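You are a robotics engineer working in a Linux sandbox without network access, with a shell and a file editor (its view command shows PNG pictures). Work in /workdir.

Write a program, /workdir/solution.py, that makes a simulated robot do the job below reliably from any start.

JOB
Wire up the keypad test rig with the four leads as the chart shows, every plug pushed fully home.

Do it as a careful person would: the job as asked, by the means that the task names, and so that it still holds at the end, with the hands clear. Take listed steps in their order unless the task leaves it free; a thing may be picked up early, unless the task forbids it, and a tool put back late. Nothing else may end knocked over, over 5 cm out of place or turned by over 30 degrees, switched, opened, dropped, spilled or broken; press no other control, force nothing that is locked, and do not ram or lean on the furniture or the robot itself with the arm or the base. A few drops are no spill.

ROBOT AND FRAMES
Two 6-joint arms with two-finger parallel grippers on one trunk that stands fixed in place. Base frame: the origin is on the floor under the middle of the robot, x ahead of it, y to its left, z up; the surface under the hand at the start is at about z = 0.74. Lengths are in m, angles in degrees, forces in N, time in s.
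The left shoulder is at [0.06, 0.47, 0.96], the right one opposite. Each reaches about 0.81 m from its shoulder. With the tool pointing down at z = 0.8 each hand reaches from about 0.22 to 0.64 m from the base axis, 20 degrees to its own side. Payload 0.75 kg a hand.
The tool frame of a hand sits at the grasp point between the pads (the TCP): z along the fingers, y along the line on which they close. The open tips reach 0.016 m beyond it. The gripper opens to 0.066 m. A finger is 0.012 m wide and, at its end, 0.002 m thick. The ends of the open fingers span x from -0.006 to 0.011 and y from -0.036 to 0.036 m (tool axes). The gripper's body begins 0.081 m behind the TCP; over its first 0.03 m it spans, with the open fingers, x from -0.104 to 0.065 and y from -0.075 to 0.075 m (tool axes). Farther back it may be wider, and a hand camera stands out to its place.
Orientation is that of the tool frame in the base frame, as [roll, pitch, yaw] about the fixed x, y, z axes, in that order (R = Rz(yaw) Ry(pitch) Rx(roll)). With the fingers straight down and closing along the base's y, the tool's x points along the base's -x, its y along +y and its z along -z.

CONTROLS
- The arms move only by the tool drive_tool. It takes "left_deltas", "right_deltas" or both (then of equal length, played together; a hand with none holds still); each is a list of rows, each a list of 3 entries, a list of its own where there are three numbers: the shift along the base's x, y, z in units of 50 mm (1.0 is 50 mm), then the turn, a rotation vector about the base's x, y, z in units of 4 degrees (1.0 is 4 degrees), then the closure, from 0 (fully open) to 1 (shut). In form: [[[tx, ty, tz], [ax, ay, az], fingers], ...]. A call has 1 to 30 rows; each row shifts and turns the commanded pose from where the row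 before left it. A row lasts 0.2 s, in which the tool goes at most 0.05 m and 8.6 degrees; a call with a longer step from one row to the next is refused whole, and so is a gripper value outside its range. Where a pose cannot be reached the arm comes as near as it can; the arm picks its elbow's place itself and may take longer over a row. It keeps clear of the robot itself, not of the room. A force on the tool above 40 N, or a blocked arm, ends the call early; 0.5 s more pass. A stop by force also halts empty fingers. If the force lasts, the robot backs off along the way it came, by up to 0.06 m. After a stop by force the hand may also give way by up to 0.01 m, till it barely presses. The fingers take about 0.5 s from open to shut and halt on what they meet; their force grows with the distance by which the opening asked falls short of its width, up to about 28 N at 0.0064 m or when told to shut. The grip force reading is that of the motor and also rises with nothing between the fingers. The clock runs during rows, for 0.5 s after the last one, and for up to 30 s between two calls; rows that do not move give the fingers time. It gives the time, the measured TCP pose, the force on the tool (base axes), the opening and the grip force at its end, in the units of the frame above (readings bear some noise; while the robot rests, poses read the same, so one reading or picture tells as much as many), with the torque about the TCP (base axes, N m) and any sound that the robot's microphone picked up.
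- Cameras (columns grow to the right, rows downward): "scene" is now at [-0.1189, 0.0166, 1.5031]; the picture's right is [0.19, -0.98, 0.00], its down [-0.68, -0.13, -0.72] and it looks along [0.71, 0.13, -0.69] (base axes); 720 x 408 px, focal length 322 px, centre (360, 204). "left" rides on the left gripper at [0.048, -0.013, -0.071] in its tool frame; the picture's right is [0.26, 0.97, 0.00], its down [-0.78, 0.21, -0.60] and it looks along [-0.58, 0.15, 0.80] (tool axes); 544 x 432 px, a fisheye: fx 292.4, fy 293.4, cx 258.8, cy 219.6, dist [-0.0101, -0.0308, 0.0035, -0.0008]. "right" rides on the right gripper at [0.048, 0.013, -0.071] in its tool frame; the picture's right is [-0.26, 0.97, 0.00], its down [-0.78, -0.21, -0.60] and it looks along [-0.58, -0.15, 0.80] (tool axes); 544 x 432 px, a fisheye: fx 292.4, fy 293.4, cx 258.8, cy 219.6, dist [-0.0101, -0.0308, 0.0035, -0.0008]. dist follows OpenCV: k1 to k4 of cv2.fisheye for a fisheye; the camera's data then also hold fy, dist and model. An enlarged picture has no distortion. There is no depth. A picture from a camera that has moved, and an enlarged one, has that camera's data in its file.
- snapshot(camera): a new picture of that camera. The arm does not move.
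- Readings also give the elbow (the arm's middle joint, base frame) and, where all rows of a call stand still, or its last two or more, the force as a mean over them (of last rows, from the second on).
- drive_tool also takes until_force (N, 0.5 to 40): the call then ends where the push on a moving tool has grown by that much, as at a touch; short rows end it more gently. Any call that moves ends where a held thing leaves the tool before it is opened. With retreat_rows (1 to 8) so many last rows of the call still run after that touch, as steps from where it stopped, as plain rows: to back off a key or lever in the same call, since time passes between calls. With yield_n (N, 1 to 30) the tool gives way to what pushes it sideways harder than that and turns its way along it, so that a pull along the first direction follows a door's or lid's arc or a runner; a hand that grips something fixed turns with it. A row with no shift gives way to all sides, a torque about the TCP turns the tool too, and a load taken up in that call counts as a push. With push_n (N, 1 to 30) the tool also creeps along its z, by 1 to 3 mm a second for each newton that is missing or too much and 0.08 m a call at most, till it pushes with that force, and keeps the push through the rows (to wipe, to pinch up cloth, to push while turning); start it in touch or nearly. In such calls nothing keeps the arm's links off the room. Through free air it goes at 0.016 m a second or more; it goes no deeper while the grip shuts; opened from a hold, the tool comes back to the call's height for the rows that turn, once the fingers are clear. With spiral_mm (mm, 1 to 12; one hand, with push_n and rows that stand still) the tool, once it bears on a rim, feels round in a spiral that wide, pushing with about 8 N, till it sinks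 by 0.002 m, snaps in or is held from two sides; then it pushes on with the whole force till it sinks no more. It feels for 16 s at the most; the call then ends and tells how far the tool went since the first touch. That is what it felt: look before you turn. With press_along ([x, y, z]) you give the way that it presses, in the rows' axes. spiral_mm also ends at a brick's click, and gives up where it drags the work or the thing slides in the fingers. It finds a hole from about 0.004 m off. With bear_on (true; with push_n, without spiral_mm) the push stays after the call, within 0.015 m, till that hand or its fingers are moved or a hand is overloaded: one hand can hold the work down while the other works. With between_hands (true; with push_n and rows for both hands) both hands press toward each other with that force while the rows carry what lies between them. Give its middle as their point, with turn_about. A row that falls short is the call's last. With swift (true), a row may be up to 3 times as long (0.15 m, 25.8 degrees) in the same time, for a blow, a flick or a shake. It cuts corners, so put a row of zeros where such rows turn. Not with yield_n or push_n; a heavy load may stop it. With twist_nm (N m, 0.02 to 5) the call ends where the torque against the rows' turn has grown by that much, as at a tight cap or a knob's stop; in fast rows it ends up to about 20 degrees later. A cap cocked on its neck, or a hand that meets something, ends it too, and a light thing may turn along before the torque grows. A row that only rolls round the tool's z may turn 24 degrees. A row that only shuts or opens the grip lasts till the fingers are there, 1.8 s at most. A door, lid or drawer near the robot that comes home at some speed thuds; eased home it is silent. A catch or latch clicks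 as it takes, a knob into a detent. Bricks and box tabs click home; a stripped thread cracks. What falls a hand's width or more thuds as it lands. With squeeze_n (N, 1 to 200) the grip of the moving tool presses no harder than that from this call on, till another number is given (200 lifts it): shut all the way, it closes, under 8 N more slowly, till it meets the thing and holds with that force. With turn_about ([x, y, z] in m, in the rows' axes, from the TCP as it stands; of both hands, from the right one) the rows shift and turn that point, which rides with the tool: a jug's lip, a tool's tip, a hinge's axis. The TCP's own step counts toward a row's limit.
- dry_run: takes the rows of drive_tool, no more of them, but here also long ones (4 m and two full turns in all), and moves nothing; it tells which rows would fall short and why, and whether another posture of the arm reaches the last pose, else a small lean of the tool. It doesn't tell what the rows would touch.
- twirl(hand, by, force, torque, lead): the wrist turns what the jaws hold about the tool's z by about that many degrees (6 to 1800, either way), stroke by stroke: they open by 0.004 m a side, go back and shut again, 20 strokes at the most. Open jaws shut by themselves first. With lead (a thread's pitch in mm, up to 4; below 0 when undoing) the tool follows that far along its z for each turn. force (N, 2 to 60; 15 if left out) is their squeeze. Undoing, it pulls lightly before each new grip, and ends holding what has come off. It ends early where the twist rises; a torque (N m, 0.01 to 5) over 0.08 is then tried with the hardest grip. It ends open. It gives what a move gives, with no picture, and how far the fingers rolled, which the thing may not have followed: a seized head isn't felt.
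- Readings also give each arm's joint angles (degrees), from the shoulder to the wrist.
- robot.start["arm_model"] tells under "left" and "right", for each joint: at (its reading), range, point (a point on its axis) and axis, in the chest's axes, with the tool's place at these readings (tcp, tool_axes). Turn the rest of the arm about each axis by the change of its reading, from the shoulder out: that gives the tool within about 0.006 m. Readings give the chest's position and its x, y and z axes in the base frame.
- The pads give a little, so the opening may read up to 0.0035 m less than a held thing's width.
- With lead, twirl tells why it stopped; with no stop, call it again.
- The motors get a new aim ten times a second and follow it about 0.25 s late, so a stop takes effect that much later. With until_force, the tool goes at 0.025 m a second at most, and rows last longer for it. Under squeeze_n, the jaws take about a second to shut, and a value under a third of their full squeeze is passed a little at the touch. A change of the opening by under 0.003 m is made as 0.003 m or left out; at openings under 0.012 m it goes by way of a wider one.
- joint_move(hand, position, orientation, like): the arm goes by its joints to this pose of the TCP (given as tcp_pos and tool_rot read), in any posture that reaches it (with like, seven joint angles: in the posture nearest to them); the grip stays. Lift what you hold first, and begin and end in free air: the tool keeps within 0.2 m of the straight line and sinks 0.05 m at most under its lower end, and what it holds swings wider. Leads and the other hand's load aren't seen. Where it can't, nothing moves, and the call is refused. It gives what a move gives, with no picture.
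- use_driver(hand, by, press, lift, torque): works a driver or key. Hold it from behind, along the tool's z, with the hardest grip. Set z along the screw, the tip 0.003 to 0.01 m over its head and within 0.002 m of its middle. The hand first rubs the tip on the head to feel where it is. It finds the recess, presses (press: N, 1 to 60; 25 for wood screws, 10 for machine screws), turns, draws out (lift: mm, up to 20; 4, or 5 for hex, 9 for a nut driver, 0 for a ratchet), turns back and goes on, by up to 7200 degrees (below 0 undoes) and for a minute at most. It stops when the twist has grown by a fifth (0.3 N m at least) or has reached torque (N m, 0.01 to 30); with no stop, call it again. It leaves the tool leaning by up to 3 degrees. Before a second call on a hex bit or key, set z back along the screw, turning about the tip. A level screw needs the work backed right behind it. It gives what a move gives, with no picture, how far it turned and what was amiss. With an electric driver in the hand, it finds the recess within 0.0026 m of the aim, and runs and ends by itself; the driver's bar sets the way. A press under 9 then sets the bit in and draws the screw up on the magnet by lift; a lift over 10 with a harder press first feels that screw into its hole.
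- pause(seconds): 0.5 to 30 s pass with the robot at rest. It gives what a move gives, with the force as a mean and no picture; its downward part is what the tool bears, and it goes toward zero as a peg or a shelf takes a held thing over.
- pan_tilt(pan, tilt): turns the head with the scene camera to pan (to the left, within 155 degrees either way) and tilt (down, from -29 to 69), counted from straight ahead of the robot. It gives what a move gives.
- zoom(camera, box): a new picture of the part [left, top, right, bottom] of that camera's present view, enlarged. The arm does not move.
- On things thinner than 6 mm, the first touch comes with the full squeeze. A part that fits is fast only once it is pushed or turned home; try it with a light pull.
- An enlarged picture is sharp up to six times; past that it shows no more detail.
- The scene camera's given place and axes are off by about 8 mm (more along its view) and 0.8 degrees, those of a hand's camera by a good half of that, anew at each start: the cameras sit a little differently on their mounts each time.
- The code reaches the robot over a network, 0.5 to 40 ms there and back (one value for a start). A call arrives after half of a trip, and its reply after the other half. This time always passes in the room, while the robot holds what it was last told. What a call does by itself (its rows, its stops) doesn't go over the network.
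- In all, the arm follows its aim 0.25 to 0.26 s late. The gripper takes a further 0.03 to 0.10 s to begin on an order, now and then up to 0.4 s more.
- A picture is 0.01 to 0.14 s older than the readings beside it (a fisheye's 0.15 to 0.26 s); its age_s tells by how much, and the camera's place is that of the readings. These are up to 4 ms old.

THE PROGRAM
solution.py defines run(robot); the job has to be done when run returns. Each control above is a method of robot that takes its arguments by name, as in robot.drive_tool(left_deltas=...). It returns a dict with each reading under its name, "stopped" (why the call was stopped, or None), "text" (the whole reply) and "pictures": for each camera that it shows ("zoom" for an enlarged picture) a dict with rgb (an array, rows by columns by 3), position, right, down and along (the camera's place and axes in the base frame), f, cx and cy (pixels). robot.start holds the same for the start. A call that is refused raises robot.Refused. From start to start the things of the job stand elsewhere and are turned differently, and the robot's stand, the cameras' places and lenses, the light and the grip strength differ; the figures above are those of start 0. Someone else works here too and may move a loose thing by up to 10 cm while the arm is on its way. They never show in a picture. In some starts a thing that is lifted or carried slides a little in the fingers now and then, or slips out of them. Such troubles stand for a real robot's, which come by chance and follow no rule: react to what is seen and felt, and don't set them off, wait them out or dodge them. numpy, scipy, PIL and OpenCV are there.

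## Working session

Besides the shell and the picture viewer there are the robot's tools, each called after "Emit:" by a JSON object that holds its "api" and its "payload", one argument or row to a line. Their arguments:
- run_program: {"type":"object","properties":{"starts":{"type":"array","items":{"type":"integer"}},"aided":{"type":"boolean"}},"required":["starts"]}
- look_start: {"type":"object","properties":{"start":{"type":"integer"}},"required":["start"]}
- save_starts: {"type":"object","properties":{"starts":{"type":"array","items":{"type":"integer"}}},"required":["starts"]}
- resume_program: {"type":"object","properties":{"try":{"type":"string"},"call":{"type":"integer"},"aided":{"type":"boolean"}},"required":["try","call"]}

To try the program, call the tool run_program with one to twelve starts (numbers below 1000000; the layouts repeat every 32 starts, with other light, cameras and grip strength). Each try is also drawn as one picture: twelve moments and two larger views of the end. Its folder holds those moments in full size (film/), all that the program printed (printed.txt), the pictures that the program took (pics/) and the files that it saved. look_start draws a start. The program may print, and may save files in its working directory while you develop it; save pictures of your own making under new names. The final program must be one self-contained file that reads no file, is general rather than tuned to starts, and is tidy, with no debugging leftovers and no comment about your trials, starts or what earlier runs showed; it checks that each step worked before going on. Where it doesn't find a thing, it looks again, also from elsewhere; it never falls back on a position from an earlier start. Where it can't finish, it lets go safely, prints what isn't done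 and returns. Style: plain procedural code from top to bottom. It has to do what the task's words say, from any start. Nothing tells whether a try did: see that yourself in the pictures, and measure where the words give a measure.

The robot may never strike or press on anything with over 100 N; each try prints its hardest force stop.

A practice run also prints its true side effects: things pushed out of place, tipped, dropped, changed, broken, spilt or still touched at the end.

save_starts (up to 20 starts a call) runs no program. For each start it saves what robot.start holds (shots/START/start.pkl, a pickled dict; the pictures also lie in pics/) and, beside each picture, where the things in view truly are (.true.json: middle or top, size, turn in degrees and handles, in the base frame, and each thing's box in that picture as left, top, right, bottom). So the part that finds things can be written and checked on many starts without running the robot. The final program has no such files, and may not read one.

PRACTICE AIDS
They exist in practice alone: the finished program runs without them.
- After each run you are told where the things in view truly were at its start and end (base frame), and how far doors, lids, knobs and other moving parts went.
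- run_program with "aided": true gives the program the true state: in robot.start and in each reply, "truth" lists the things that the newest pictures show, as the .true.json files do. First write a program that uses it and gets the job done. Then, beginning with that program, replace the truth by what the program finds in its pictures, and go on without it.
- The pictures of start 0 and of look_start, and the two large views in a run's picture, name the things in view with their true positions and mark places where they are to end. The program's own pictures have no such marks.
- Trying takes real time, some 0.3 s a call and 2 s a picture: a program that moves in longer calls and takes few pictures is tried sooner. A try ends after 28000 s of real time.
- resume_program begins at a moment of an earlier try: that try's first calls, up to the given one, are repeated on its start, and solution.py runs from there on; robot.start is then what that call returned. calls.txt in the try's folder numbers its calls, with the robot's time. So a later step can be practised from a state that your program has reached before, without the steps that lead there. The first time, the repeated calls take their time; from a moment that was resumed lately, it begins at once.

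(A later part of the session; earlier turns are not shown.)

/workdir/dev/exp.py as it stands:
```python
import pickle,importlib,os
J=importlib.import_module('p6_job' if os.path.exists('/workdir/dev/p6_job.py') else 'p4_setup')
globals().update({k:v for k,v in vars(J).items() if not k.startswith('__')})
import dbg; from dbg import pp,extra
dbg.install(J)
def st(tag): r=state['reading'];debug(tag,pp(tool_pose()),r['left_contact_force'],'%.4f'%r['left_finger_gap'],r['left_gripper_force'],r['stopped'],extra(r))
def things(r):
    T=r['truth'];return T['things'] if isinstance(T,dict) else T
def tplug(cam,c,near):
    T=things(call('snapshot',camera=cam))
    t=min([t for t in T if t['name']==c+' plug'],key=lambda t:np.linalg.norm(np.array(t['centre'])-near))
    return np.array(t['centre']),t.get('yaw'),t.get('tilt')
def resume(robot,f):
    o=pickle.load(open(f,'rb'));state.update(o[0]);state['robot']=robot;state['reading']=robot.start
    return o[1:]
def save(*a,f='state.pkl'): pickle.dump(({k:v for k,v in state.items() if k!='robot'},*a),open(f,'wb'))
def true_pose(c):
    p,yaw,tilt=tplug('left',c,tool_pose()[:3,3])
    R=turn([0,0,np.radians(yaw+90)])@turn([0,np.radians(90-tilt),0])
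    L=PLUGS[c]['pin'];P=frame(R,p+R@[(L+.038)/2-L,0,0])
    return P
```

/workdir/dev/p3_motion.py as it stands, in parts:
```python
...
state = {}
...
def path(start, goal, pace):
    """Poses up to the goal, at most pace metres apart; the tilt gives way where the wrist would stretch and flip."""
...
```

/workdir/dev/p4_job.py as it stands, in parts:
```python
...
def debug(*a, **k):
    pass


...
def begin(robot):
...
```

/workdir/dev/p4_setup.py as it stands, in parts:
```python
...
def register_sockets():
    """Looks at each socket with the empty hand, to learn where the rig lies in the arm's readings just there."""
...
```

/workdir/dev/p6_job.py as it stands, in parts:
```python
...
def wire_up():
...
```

```bash
cd /workdir/dev; cat p6_job.py
```

```text
from p5_plan import *

TRAVEL_Z = 0.90
CARRY_HEIGHT = 0.075


def survey_bench():
    """Parks the hand and gives, for each colour, where the bench map shows its lead."""
    pose = tool_pose()
    move(shifted(pose, UP * max(0.0, TRAVEL_Z - pose[2, 3])), PARKED["left"], pace=0.04)
    rig = state["rig_in_head"]
    pictures = [close_up("scene", apply(rig, [-0.155, y, -0.04]), 0.175) for y in (-0.18, 0.29)]
    view = bench_map(pictures, rig)
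    debug("survey", map=view)
    return lead_scores(view, state["bench"]["scene"])


def see_plug(colour, guess, half, sigma, search=True):
    """Looks at a plug with the hand's camera; gives its pose in the arm's readings, how well it fits, and the picture."""
    camera = hand_camera()
    guess = inverse(camera) @ guess
    picture = close_up("left", apply(guess, [-0.012, 0, 0]), half)
    score = colour_score(picture["rgb"], state["bench"]["left"], colour)
    shape = plug_shape(colour)
    if search:
        guess, _ = spot_shape(picture, score, shape, guess)
    pose, share = fit_shape(picture, score, shape, guess, np.array(sigma))
    debug("plug", colour, share, show=(picture, colour, pose))
    return camera @ pose, share, picture


def inward(point, most):
    """A shift of at most so much from a point of the rig frame toward the free middle of the bench."""
    return np.array([np.clip(BENCH_MIDDLE - point[0], -most, most), 0, 0])


def touch_down():
    return not drive(rest(10), push_n=3, press_along=[0, 0, -1])["stopped"]


def holds(colour):
    width = 2 * PLUGS[colour]["half"][0]
    return width - 0.0032 < finger_gap() < width + 0.0015


def let_go(gap):
    """Opens the fingers where they are and lifts them clear."""
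    relax()
    set_gap(gap)
    pose = tool_pose()
    away = inward(apply(inverse(state["rig"]), pose[:3, 3]), 0.025)
    move(shifted(pose, [0, 0, 0.02]), shifted(pose, away + [0, 0, 0.07]))


def pick_plug(colour, lying, grasp):
    """Takes a plug that lies on the bench and lifts it; gives its pose in the tool's frame, or None."""
    plug = local_rig(lying[:3, 3]) @ lying
    gap, away = grasp_gap(colour), inward(lying[:3, 3], 0.035)
    want_gap(0.045)
    above = shifted(plug @ grasp, away + [0, 0, 0.06])
    move(shifted(above, UP * (TRAVEL_Z - above[2, 3])), pace=0.04)
    for shift, half, leeway in ((away + [0, 0, 0.055], 0.06, 0.04), (away / 3 + [0, 0, 0.03], 0.04, 0.015),
                                ([0, 0, 0.019], 0.035, 0.01)):
        if not move(shifted(plug @ grasp, shift)):
            return None
        seen, share, _ = see_plug(colour, plug, half, [0.06, 0.06, 0.15, 0.02, 0.02, 0.02])
        debug("  off", pp(inverse(plug) @ seen))
        if share < 0.45 or np.linalg.norm(difference(plug, seen)[:3]) > leeway:
            return None
        plug = seen
        want_gap(gap + 0.004)
    want_gap(gap)
    for _ in range(2):
        move(shifted(plug @ grasp, [0, 0, 0.016]), pace=0.01)
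    if not (move(shifted(plug @ grasp, [0, 0, 0.004]), pace=0.004) and touch_down()):
        return None
    debug("  down", pp(inverse(plug) @ tool_pose() @ inverse(grasp)), tool_force())
    set_gap(0)
    debug("  shut", "%.4f" % finger_gap(), tool_force())
    if not holds(colour):
        return None
    pose = tool_pose()
    move(shifted(pose, [0, 0, 0.025]), shifted(pose, away + [0, 0, CARRY_HEIGHT]), pace=0.015)
    return see_held(colour, inverse(grasp_pose(aim_angles(grasp)[1])), True)[0]


def see_held(colour, held, search=False):
    """The pose in the tool's frame of the plug between the fingers (None if it isn't seen), and the picture."""
    if not holds(colour):
        return None, None
    twist = 0.03 if PLUGS[colour]["flat"] else 0.001
    seen, share, picture = see_plug(colour, tool_pose() @ held, 0.04, [twist, 0.08, 0.03, 0.004, 0.002, 0.004], search)
    held = inverse(tool_pose()) @ seen
    debug("  held", pp(grasp_pose(26) @ held))
    return (held if share > 0.35 else None), picture


def slopes(rgb):
    """Directions of the edges in a picture, much the same however strong the edges are."""
    grey = cv2.GaussianBlur(np.log(cv2.cvtColor(rgb, cv2.COLOR_RGB2GRAY).astype(np.float32) + 25), (0, 0), 0.8)
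    slope = np.stack(np.gradient(grey), -1)
    return slope / np.sqrt((slope ** 2).sum(2, keepdims=True) + 0.04 ** 2)


def see_socket(picture, rig, name, colour, held, reach):
    """Matches what shows of a socket and its label between the fingers; gives the corrected rig and the likeness."""
    camera = hand_camera()
    guess = inverse(camera) @ rig
    fingers = [np.vstack([part, part + [0.004, 0.05 * np.sign(part[0, 1]), 0]])
               for parts in finger_shape(finger_gap() - 0.001) for part in parts]
    half = PLUGS[colour]["half"]
    pin = block_edges([0, -half[0], -half[1]], [PLUGS[colour]["pin"], half[0], half[1]])
    pin = pin * [1, 0.8, 0.65] if PLUGS[colour]["flat"] else pin * [1, 0.5, 0.5]
    plug = [apply(held, part) for part in plug_shape(colour)[0] + [pin]]
    hidden = silhouette(picture, fingers + plug, state["mount"])
    u, v = np.round(texel(*state["sockets"][name][1:])).astype(int)
    rows, columns = np.mgrid[v - 70:v + 22, u - 50:u + 50]
    pixels = project(picture, apply(guess, face_point(np.stack([columns, rows], -1))))
    shown = cv2.erode(sample(1 - hidden, pixels), np.ones((7, 7))).astype(np.float32)
    seen = slopes(sample(cv2.GaussianBlur(picture["rgb"], (0, 0), 1.0), pixels)) * shown[..., None]
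    known = slopes(state["face"][v - 70 - reach:v + 22 + reach, u - 50 - reach:u + 50 + reach])
    energy = cv2.matchTemplate((known ** 2).sum(2), shown, cv2.TM_CCORR) + 20
    likely, shift = peak(cv2.matchTemplate(known, seen, cv2.TM_CCORR) / np.sqrt(energy * ((seen ** 2).sum() + 20)))
    error = rig[:3, :3] @ np.r_[0, shift * TEXEL]
    ray = unit(apply(rig, state["sockets"][name] + [0, 0, 0.01]) - camera[:3, 3])
    debug("  socket", likely, shift * TEXEL * 1000, keep=(picture, rig, name, colour, held, camera, finger_gap()))
    return shifted(rig, error - ray * (ray @ error)), likely


def tip_offset(colour, name, rig, held):
    """Where the held plug's tip lies from the mouth of a socket, in the rig's axes."""
    return apply(inverse(rig) @ tool_pose() @ held, [PLUGS[colour]["pin"], 0, 0]) - state["sockets"][name]


def line_up(colour, name, rig, held):
    """Steers the held plug's tip to the mouth of its socket; gives the rig and the plug in the tool as last seen."""
    pin, roll = PLUGS[colour]["pin"], least_roll(name, rig, inverse(held))
    for distance in (0.045, 0.034, 0.026, 0.019, 0.013, 0.008, 0.005, 0.002):
        if distance > 0.015:
            move(rig @ seat_pose(name, pin + distance, roll) @ inverse(held), pace=0.006)
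        else:
            advance = np.clip(-tip_offset(colour, name, rig, held)[0] - distance, 0, 0.008)
            drive([np.r_[rig[:3, 0] * advance / 2, 0, 0, 0]] * 2 + rest(1))
        held, picture = see_held(colour, held)
        if held is None:
            return rig, None
        seen, likely = see_socket(picture, rig, name, colour, held, 20)
        if likely > 0.45:
            rig = seen
        debug("  miss", tip_offset(colour, name, rig, held) * 1000, pp(inverse(rig) @ tool_pose() @ held), tip=colour, socket=name)
        for _ in range(3 if distance < 0.02 else 0):
            across = tip_offset(colour, name, rig, held) * [0, 1, 1]
            if np.linalg.norm(across) > 0.0005 + 0.04 * distance:
                drive([swing_step(apply(tool_pose() @ held, [pin, 0, 0]), -0.8 * rig[:3, :3] @ across)] + rest(1))
                debug("  swung", tip_offset(colour, name, rig, held) * 1000, state["reading"]["left_joint angles"][4:6])
    return rig, held


def shove(axis, held, force, wind, sway=0.0):
    """Presses along an axis. The tool turns against the arm's give under wind newtons, so that the plug doesn't cant."""
    matrix, lever = jacobian(), tool_pose()[:3, :3] @ held[:3, 3]
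    give = matrix[3:] @ (matrix.T @ np.r_[axis, np.cross(lever, axis)] / STIFFNESS)
    step = np.r_[0, 0, 0, wind * give + np.radians(sway) * UP]
    return drive([step / 5] * 5 + rest(5), push_n=force, press_along=axis.tolist(), yield_n=1)


def push_home(colour, name, rig, held):
    """Pushes the plug in, harder and harder, till it snaps; tells whether it did and how deep it got."""
    for force, wind, sway in ((3, 0, 0), (6, 9, 0), (8, 7, 0), (10, 6, 0), (12, 5, 0), (13, 4, 0), (14, 0, 1.2),
                              (14, 0, -2.4), (15, -8, 1.2), (16, 7, 0), (17, 7, 0), (18, 0, 0)):
        reply = shove(rig[:3, 0], held, force, wind, sway)
        depth = tip_offset(colour, name, rig, held)[0]
        debug("  push", force, tip_offset(colour, name, rig, held) * 1000, tool_force(), reply["left_moment"], extra(reply)[:1], tip=colour, socket=name)
        if "heard: snap" in reply["text"]:
            if not reply["stopped"]:
                shove(rig[:3, 0], held, min(force + 3, 16), 0)
            return True, depth
        if reply["stopped"] or (force >= 8 and depth < 0.0045):
            break
    return False, depth


def plug_in(colour, name, held):
    """Carries the held plug to its socket and pushes it home; tells whether that worked."""
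    rig = state["local"][name]
    grasp = inverse(held)
    waiting = rig @ seat_pose(name, 0.08, least_roll(name, rig, grasp)) @ grasp
    move(shifted(waiting, UP * (CARRY_HEIGHT - SOCKET_HEIGHT + 0.012)), pace=0.02)
    for _ in range(5):
        rig, held = line_up(colour, name, rig, held)
        if held is None:
            return False
        home, depth = push_home(colour, name, rig, held)
        relax()
        debug("* pushed", name, home, depth * 1000, tool_force(), tip=colour, socket=name)
        if home:
            state["seated"][name] = colour
            set_gap(grasp_gap(colour))
            pose = tool_pose()
            move(shifted(pose, -0.02 * pose[:3, 2]), shifted(pose, -0.07 * pose[:3, 2]), pace=0.01)
            return True
        for force in (3, 6, 8, 10, 12, 14):
            if tip_offset(colour, name, rig, held)[0] > 0:
                shove(-rig[:3, 0], held, force, 3)
    move(shifted(tool_pose(), [-0.04, 0, 0]), pace=0.006)
    return False


def draw_lead(colour, name, held, far_plug, room):
    """Draws the lead by the held plug so that the other one comes to lie where it can be taken."""
    pose = tool_pose()
    rear = apply(pose @ held, [-BODY - SLEEVE, 0, 0])
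    rig = local_rig(apply(inverse(state["rig"]), rear))
    rear, tool, blocks = apply(inverse(rig), rear), inverse(rig) @ pose, obstacles()
    for cost, goal in plan_drag(far_plug, rear, PLUGS[colour]["cable"] - 0.02, room, state["sockets"][name] - [0.09, 0, 0]):
        if usable(shifted(tool, goal - rear), 0.016, blocks):
            debug("  draw", cost, rear * 1000, goal * 1000)
            move(rig @ shifted(tool, goal - rear), pace=0.015)
            return


def see_cable(colour, guess):
    """The pose of a piece of cable, set right across its length by the hand's camera; None if it isn't there."""
    pose = inverse(hand_camera()) @ guess
    picture = close_up("left", pose[:3, 3], 0.05)
    along, across = np.mgrid[-12:13, -35:36] * 0.001
    view = sample(picture["rgb"], project(picture, apply(pose, np.stack([along, across, 0 * along], -1))))
    score = cv2.GaussianBlur(colour_score(view, state["bench"]["left"], colour), (0, 0), 1.2) - 3 * np.abs(across)
    found = score.max(1) > 0.25
    debug("  cable", found.sum(), show=(picture, np.stack([along[:, 0], across[0, score.argmax(1)], 0 * along[:, 0]], -1)[found], pose))
    if found.sum() < 12:
        return None
    slope, offset = theilslopes(across[0, score.argmax(1)][found], along[found, 0])[:2]
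    return nudged(guess, [0, 0, np.clip(np.arctan(slope), -0.2, 0.2), 0, offset, 0])


def tug(colour, lying, grasp, goal):
    """Takes a lead by its cable and draws it to where its plug lies free; tells whether it had the cable."""
    cable = shifted(local_rig(lying[:3, 3]) @ lying, -0.006 * UP)
    away = inward(lying[:3, 3], 0.025)
    want_gap(CABLE_GAP + 0.008)
    above = shifted(cable @ grasp, away)
    move(shifted(above, UP * (TRAVEL_Z - above[2, 3])), pace=0.04)
    for shift in (away + [0, 0, 0.045], away / 3 + [0, 0, 0.024]):
        cable = see_cable(colour, cable) if move(shifted(cable @ grasp, shift)) else None
        if cable is None:
            return False
        want_gap(CABLE_GAP)
    for _ in range(3):
        for _ in range(2):
            move(shifted(cable @ grasp, 0.012 * UP), pace=0.01)
        if not touch_down():
            return False
        lowest = min(apply(tool_pose(), hand_points(CABLE_GAP))[:, 2])
        cable = see_cable(colour, shifted(cable, UP * (lowest + 0.002 - cable[2, 3])))
        if cable is None:
            return False
        aside = (inverse(cable) @ tool_pose() @ inverse(grasp))[1, 3]
        debug("  aside", aside * 1000, tool_force())
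        if abs(aside) < 0.004:
            break
        relax()
        move(shifted(tool_pose(), 0.015 * UP), pace=0.01)
    set_gap(0)
    debug("  cable gap", "%.4f" % finger_gap())
    pose = tool_pose()
    there = shifted(pose, state["rig"][:3, :3] @ (goal - lying[:3, 3]))
    move(shifted(pose, away / 2 + 0.03 * UP), shifted(there, 0.03 * UP), shifted(there, 0.014 * UP), pace=0.012)
    touch_down()
    return True


def put_down(colour):
    """Lays what the fingers may hold on the free middle of the bench and lets go."""
    pose = tool_pose()
    place = apply(inverse(state["rig"]), pose[:3, 3])
    if state["closure"] == 1 and finger_gap() > 0.004 and place[2] > 0.035 - SOCKET_HEIGHT:
        heading, tilt, _ = aim_angles(pose)
        spot = apply(local_rig(place), [BENCH_MIDDLE, max(place[1], 0.0), 0.03 - SOCKET_HEIGHT])
        move(shifted(pose, inward(place, 0.04)), frame(aim(heading, tilt), spot), pace=0.015)
        touch_down()
    let_go(grasp_gap(colour))


def next_step(scores):
    """The easiest thing to do now, as (cost, colour, kind, details), or None."""
    blocks, steps = obstacles(), []
    for rank, colour in enumerate(PLUGS):
        free = [name for name in state["wiring"][colour] if name not in state["seated"]]
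        others = np.float32(np.max([scores[other] for other in PLUGS if other != colour], axis=0) > 0.3)
        room = cv2.distanceTransform(np.uint8(others == 0), cv2.DIST_L2, 3) * np.float32(CELL)
        plugs = sorted((plug for plug, _ in find_plugs(scores[colour], colour)[:len(free)]), key=lambda plug: -plug[1, 3])
        cramped = len(free) == 2
        options = []
        for index, plug in enumerate(plugs):
            awkward = least_roll(free[-1], state["local"][free[-1]], grasp_pose(26)) < -20
            name = free[-1] if awkward else free[index]
            tilt = best_tilt(name, state["rig"])
            cramped = cramped and plan_grasp(colour, plug, tilt, 0 * others, blocks) is None
            plan = plan_grasp(colour, plug, tilt, others, blocks)
            failures = state["failures"].get((colour, "plug"), 0)
            if plan:
                far_plug = plugs[1 - index] if len(plugs) == 2 else None
                options.append((plan[0] + index + 4 * failures, "plug", (plug, plan[1], name, far_plug, room)))
        for plug in plugs if not options or failures else []:
            plan = plan_tug(colour, plug, scores, others, room, blocks)
            if plan:
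                cost = plan[0] / 4 + (-3 if cramped else 5) + 4 * state["failures"].get((colour, "cable"), 0)
                options.append((cost, "cable", plan[1:]))
        debug("  options", colour, [(plug[:2, 3] * 1000, round(aim_angles(plug @ grasp_pose(0))[0])) for plug in plugs], [(round(o[0], 1), o[1]) for o in options])
        steps += [(cost + 0.4 * rank - 4 * (len(free) == 1), colour, kind, details) for cost, kind, details in options]
    return min(steps, key=lambda step: step[0], default=None)


def wire_up():
    for _ in range(40):
        scores = survey_bench()
        if len(state["seated"]) == 2 * len(PLUGS):
            return
        step = next_step(scores)
        if step is None:
            return
        _, colour, kind, details = step
        debug("* step", colour, kind, details[2] if kind == "plug" else (details[0][:2, 3] * 1000, details[2][:2] * 1000))
        if kind == "plug":
            plug, grasp, name, far_plug, room = details
            held = pick_plug(colour, plug, grasp)
            if held is not None and far_plug is not None:
                draw_lead(colour, name, held, far_plug, room)
            worked = held is not None and plug_in(colour, name, held)
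            if not worked:
                put_down(colour)
        else:
            worked = tug(colour, *details)
            let_go(CABLE_GAP)
        if worked:
            state["failures"].pop((colour, "plug"), None)
        if kind == "cable" or not worked:
            state["failures"][colour, kind] = state["failures"].get((colour, kind), 0) + (0.5 if worked else 1)
        if not worked: debug("* FAILED")  # DEV
```

View /workdir/start0/pics/000_scene.png

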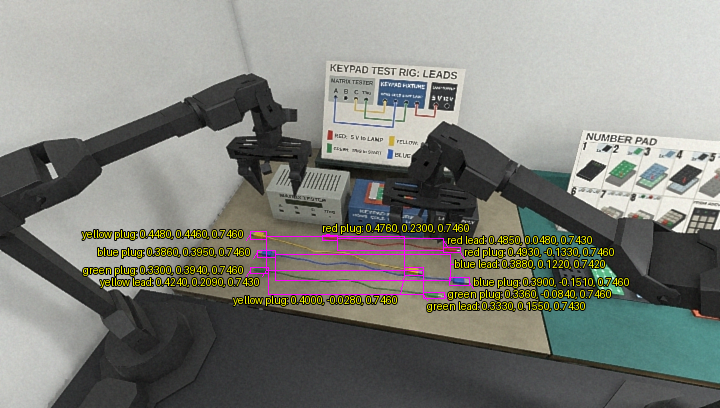

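```bash
cd /workdir; python - <<'E'
import re
s=open('dev/p6_job.py').read()
s=s.replace('''        options = []
        for index, plug in enumerate(plugs):''','''        options, failures = [], state["failures"].get((colour, "plug"), 0)
        for index, plug in enumerate(plugs):''').replace('''            failures = state["failures"].get((colour, "plug"), 0)
            if plan:''','''            if plan:''')
open('dev/p6_job.py','w').write(s)
E
mv dev/p4_job.py dev/old/ 2>/dev/null
cat > solution.py <<'E'
import sys; sys.path.insert(0,'/workdir/dev')
from exp import *
def run(robot):
    begin(robot); register_sockets(); wire_up()
    debug('* end',state['seated'])
E
cat dev/u.py
```

```text
import json,numpy as np,cv2
from PIL import Image
def load(path):
    p=json.load(open(path.replace('.png','.json')))
    for k in('position','right','down','along','dist'):
        if k in p: p[k]=np.array(p[k])
    p['rgb']=np.array(Image.open(path).convert('RGB'))
    return p
def ray(p,u,v):
    d=p['right']*(u-p['cx'])/p['f']+p['down']*(v-p['cy'])/p['f']+p['along']
    return d/np.linalg.norm(d)
def onz(p,u,v,z=0.74):
    d=ray(p,u,v); return p['position']+d*(z-p['position'][2])/d[2]
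def montage(fs,out='/tmp/m.png',cols=2,scale=1):
    ims=[Image.open(f).convert('RGB') if isinstance(f,str) else Image.fromarray(f) for f in fs]
    ims=[i.resize((int(i.width*scale),int(i.height*scale)),Image.LANCZOS) for i in ims]
    w=max(i.width for i in ims);h=max(i.height for i in ims)
    W=Image.new('RGB',(w*cols,h*((len(ims)+cols-1)//cols)))
    for i,m in enumerate(ims): W.paste(m,((i%cols)*w,(i//cols)*h))
    W.save(out)
def plot(series,size=(320,200),line=True,title=''):
    im=np.full((size[1],size[0],3),255,np.uint8)
    X=np.concatenate([s[0] for s in series]);Y=np.concatenate([s[1] for s in series])
    f=lambda x,y:(int(30+(x-X.min())/(np.ptp(X)+1e-9)*(size[0]-40)),int(size[1]-20-(y-Y.min())/(np.ptp(Y)+1e-9)*(size[1]-40)))
    for (x,y),c in zip(series,[(0,0,200),(200,0,0),(0,150,0),(150,0,150)]*3):
        P=[f(a,b) for a,b in zip(x,y)]
        for p in P: cv2.circle(im,p,2,c,-1)
        if line: cv2.polylines(im,[np.array(P)],False,c,1)
    cv2.putText(im,'%s y %.2f..%.2f'%(title,Y.min(),Y.max()),(2,12),0,.42,(0,0,0),1);cv2.putText(im,'x %.2f..%.2f'%(X.min(),X.max()),(60,size[1]-4),0,.42,(0,0,0),1)
    return im
```

Emit:
{"api": "run_program", "payload": {
  "starts": [0,3],
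  "aided": true
}}

```text
start 0: the program crashed; ended at 1050 s after 974 calls; force stops 5, the hardest at 40 N; side effects: tr green lead b is still touched; picture: runs/028_start0/film.png
truly, at the start (base frame, m): red lead middle [0.485, 0.048, 0.743]; red plug middle [0.476, 0.23, 0.746], turned 3.0 degrees; red plug middle [0.493, -0.133, 0.746], turned -177.0 degrees; yellow lead middle [0.424, 0.209, 0.743]; yellow plug middle [0.448, 0.446, 0.746], turned -6.0 degrees; yellow plug middle [0.4, -0.028, 0.746], turned 175.0 degrees; green lead middle [0.333, 0.155, 0.743]; green plug middle [0.33, 0.394, 0.746], turned 1.0 degrees; green plug middle [0.336, -0.084, 0.746], turned -179.0 degrees; blue lead middle [0.388, 0.122, 0.742]; blue plug middle [0.386, 0.395, 0.746], turned 0.0 degrees; blue plug middle [0.39, -0.151, 0.746], turned -179.0 degrees
truly, at the end (base frame, m): red lead middle [0.339, -0.056, 0.745]; red plug middle [0.37, 0.054, 0.748], turned -66.0 degrees; red plug middle [0.474, -0.106, 0.746], turned -71.0 degrees; yellow lead middle [0.41, 0.132, 0.759]; yellow plug middle [0.458, 0.277, 0.746], turned -46.0 degrees; yellow plug middle [0.513, 0.143, 0.785], turned -90.0 degrees; green lead middle [0.336, 0.121, 0.751]; green plug middle [0.427, 0.267, 0.746], turned 122.0 degrees; green plug middle [0.469, 0.036, 0.793], turned 58.0 degrees; blue lead middle [0.403, 0.204, 0.756]; blue plug middle [0.511, 0.392, 0.785], turned -86.0 degrees; blue plug middle [0.511, 0.09, 0.785], turned -88.0 degrees; top frame middle [0.46, -0.442, 0.761], turned -90.0 degrees; green membrane middle [0.46, -0.53, 0.757], turned -90.0 degrees; wiring chart middle [0.811, 0.099, 0.99], turned -90.0 degrees; parts rest middle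 [0.46, -0.53, 0.748], turned -90.0 degrees
.  -7.   0.  90.]
 644.7  * pushed ROWS True 15.81 [ 3.5 -4.4  2.2] TRUE [13. -0.  0.  0. 90.]
 651.8  * step yellow cable (array([-81.49, 242.25]), array([-180.,  140.]))
 688.9  * step red plug 5 V
 738.8  * pushed 5 V False 3.55 [-0.2 -6.3  1.6] TRUE [-48.48 -22.58  -8.84 179.    88.  ]
 770.1  * pushed 5 V False 3.38 [ 1.4 -4.7 -0.3] TRUE [-48.48 -14.58 -20.84 179.    88.  ]
 798.2  * pushed 5 V False 2.69 [-14.3  17.7   2.3] TRUE [-48.49 -19.58 -12.42 179.    89.  ]
 826.8  * pushed 5 V False 2.92 [-4.3 -1.4  0.3] TRUE [-48.49 -21.58  -8.42 179.    89.  ]
 856.2  * pushed 5 V False 13.87 [ 10.5 -15.2  -3.5] TRUE [-32.87 -15.24  -5.9  190.   129.  ]
 868.1  * FAILED
 872.6  * step yellow cable (array([-184.1,  150.8]), array([-120.,   60.]))
 902.9  * step yellow plug C
 928.4  * FAILED
 932.3  * step yellow plug C
 957.5  * FAILED
 961.2  * step yellow plug C
 986.8  * FAILED
 990.5  * step green plug START
1040.7  * pushed START False 11.61 [-2.3  2.4 -0.6] TRUE [-28.87  13.04   1.7  129.   136.  ]
Traceback (most recent call last):
  File "solution.py", line 4, in run
    begin(robot); register_sockets(); wire_up()
                                      ~~~~~~~^^
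  File "/workdir/dev/p6_job.py", line 329, in wire_up
    worked = held is not None and plug_in(colour, name, held)
                                  ~~~~~~~^^^^^^^^^^^^^^^^^^^^
  File "/workdir/dev/p6_job.py", line 190, in plug_in
    rig, held = line_up(colour, name, rig, held)
                ~~~~~~~^^^^^^^^^^^^^^^^^^^^^^^^^
  File "/workdir/dev/p6_job.py", line 154, in line_up
    drive([swing_step(apply(tool_pose() @ held, [pin, 0, 0]), -0.8 * rig[:3, :3] @ across)] + rest(1))
    ~~~~~^^^^^^^^^^^^^^^^^^^^^^^^^^^^^^^^^^^^^^^^^^^^^^^^^^^^^^^^^^^^^^^^^^^^^^^^^^^^^^^^^^^^^^^^^^^^^
  File "/workdir/dev/p3_motion.py", line 93, in drive
    reply = call("drive_tool", **{hand + "_deltas": rows[first:first + 30]}, **options)
  File "/workdir/dev/p3_motion.py", line 14, in call
    reply = getattr(state["robot"], control)(**arguments)
Refused: row 1 steps farther than a row can; nothing moved

start 3: the program ran to its end; ended at 1726 s after 1108 calls; force stops 3, the hardest at 40 N; side effects: none; picture: runs/028_start3/film.png
truly, at the start (base frame, m): red lead middle [0.402, 0.269, 0.743]; red plug middle [0.395, 0.45, 0.746], turned 5.0 degrees; red plug middle [0.414, 0.088, 0.746], turned -170.0 degrees; yellow lead middle [0.422, 0.134, 0.743]; yellow plug middle [0.436, 0.372, 0.746], turned -4.0 degrees; yellow plug middle [0.41, -0.104, 0.746], turned 177.0 degrees; green lead middle [0.375, 0.142, 0.743]; green plug middle [0.372, 0.381, 0.746], turned 1.0 degrees; green plug middle [0.378, -0.097, 0.746], turned -179.0 degrees; blue lead middle [0.262, 0.185, 0.742]; blue plug middle [0.261, 0.459, 0.746], turned 0.0 degrees; blue plug middle [0.263, -0.088, 0.746], turned -180.0 degrees
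truly, at the end (base frame, m): red lead middle [0.237, 0.31, 0.746]; red plug middle [0.277, 0.193, 0.746], turned 47.0 degrees; red plug middle [0.363, 0.356, 0.746], turned 72.0 degrees; yellow lead middle [0.343, 0.4, 0.764]; yellow plug middle [0.462, 0.389, 0.785], turned 89.0 degrees; yellow plug middle [0.376, 0.313, 0.755], turned -154.0 degrees; green lead middle [0.36, 0.275, 0.759]; green plug middle [0.462, 0.337, 0.785], turned -90.0 degrees; green plug middle [0.463, 0.139, 0.785], turned -90.0 degrees; blue lead middle [0.292, 0.232, 0.749]; blue plug middle [0.26, 0.448, 0.746], turned -2.0 degrees; blue plug middle [0.462, 0.191, 0.785], turned -90.0 degrees; top frame middle [0.41, -0.342, 0.761], turned -90.0 degrees; green membrane middle [0.41, -0.43, 0.757], turned -90.0 degrees; parts rest middle [0.41, -0.43, 0.748], turned -90.0 degrees; blue dome sheet middle [0.41, -0.518, 0.759], turned -90.0 degrees
 0.   179.    90.  ]
 663.5  * step blue cable (array([-214.57,  244.41]), array([-160.,  440.]))
 697.3  * step red cable (array([-193.65,   87.2 ]), array([-220.,  220.]))
 733.0  * step blue cable (array([-218.07,  238.65]), array([-140.,  400.]))
 766.9  * step blue cable (array([-218.12,  238.67]), array([-140.,  400.]))
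 801.6  * step blue cable (array([-218.14,  238.64]), array([-140.,  400.]))
 835.1  * step blue cable (array([-218.14,  238.62]), array([-140.,  400.]))
 867.5  * step blue cable (array([-218.19,  238.63]), array([-140.,  400.]))
 899.9  * step blue cable (array([-218.2 ,  238.65]), array([-140.,  400.]))
 933.5  * step blue cable (array([-218.21,  238.62]), array([-140.,  400.]))
 966.0  * step blue cable (array([-218.19,  238.63]), array([-140.,  400.]))
 998.6  * step blue cable (array([-218.21,  238.63]), array([-140.,  400.]))
1030.9  * step blue cable (array([-218.23,  238.59]), array([-140.,  400.]))
1063.3  * step blue cable (array([-218.24,  238.62]), array([-140.,  400.]))
1097.2  * step blue cable (array([-218.23,  238.62]), array([-140.,  400.]))
1131.0  * step blue cable (array([-218.23,  238.63]), array([-140.,  400.]))
1165.1  * step blue cable (array([-218.25,  238.62]), array([-140.,  400.]))
1197.9  * step red cable (array([-248.73,  183.54]), array([-140.,  400.]))
1237.3  * step blue cable (array([-218.28,  238.64]), array([-140.,  400.]))
1271.8  * step blue cable (array([-218.24,  238.63]), array([-140.,  400.]))
1306.1  * step blue cable (array([-218.16,  238.61]), array([-140.,  400.]))
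1340.0  * step blue cable (array([-218.25,  238.65]), array([-140.,  400.]))
1373.9  * step blue cable (array([-218.27,  238.61]), array([-140.,  400.]))
1407.9  * step red cable (array([-248.78,  183.33]), array([-140.,  400.]))
1445.6  * step blue cable (array([-218.22,  238.62]), array([-140.,  400.]))
1479.7  * step blue cable (array([-218.22,  238.62]), array([-140.,  400.]))
1513.4  * step blue cable (array([-218.25,  238.62]), array([-140.,  400.]))
1546.2  * step red cable (array([-248.76,  183.24]), array([-140.,  400.]))
1584.1  * step red cable (array([-248.75,  183.3 ]), array([-140.,  400.]))
1622.0  * step red cable (array([-248.77,  183.33]), array([-140.,  400.]))
1661.5  * step blue cable (array([-218.21,  238.58]), array([-140.,  400.]))
1695.6  * step red cable (array([-248.72,  183.19]), array([-140.,  400.]))
1725.8  * end {'TRIG': 'green', 'START': 'green', 'ROWS': 'yellow', 'COLS': 'blue', 'C': 'yellow'}
```

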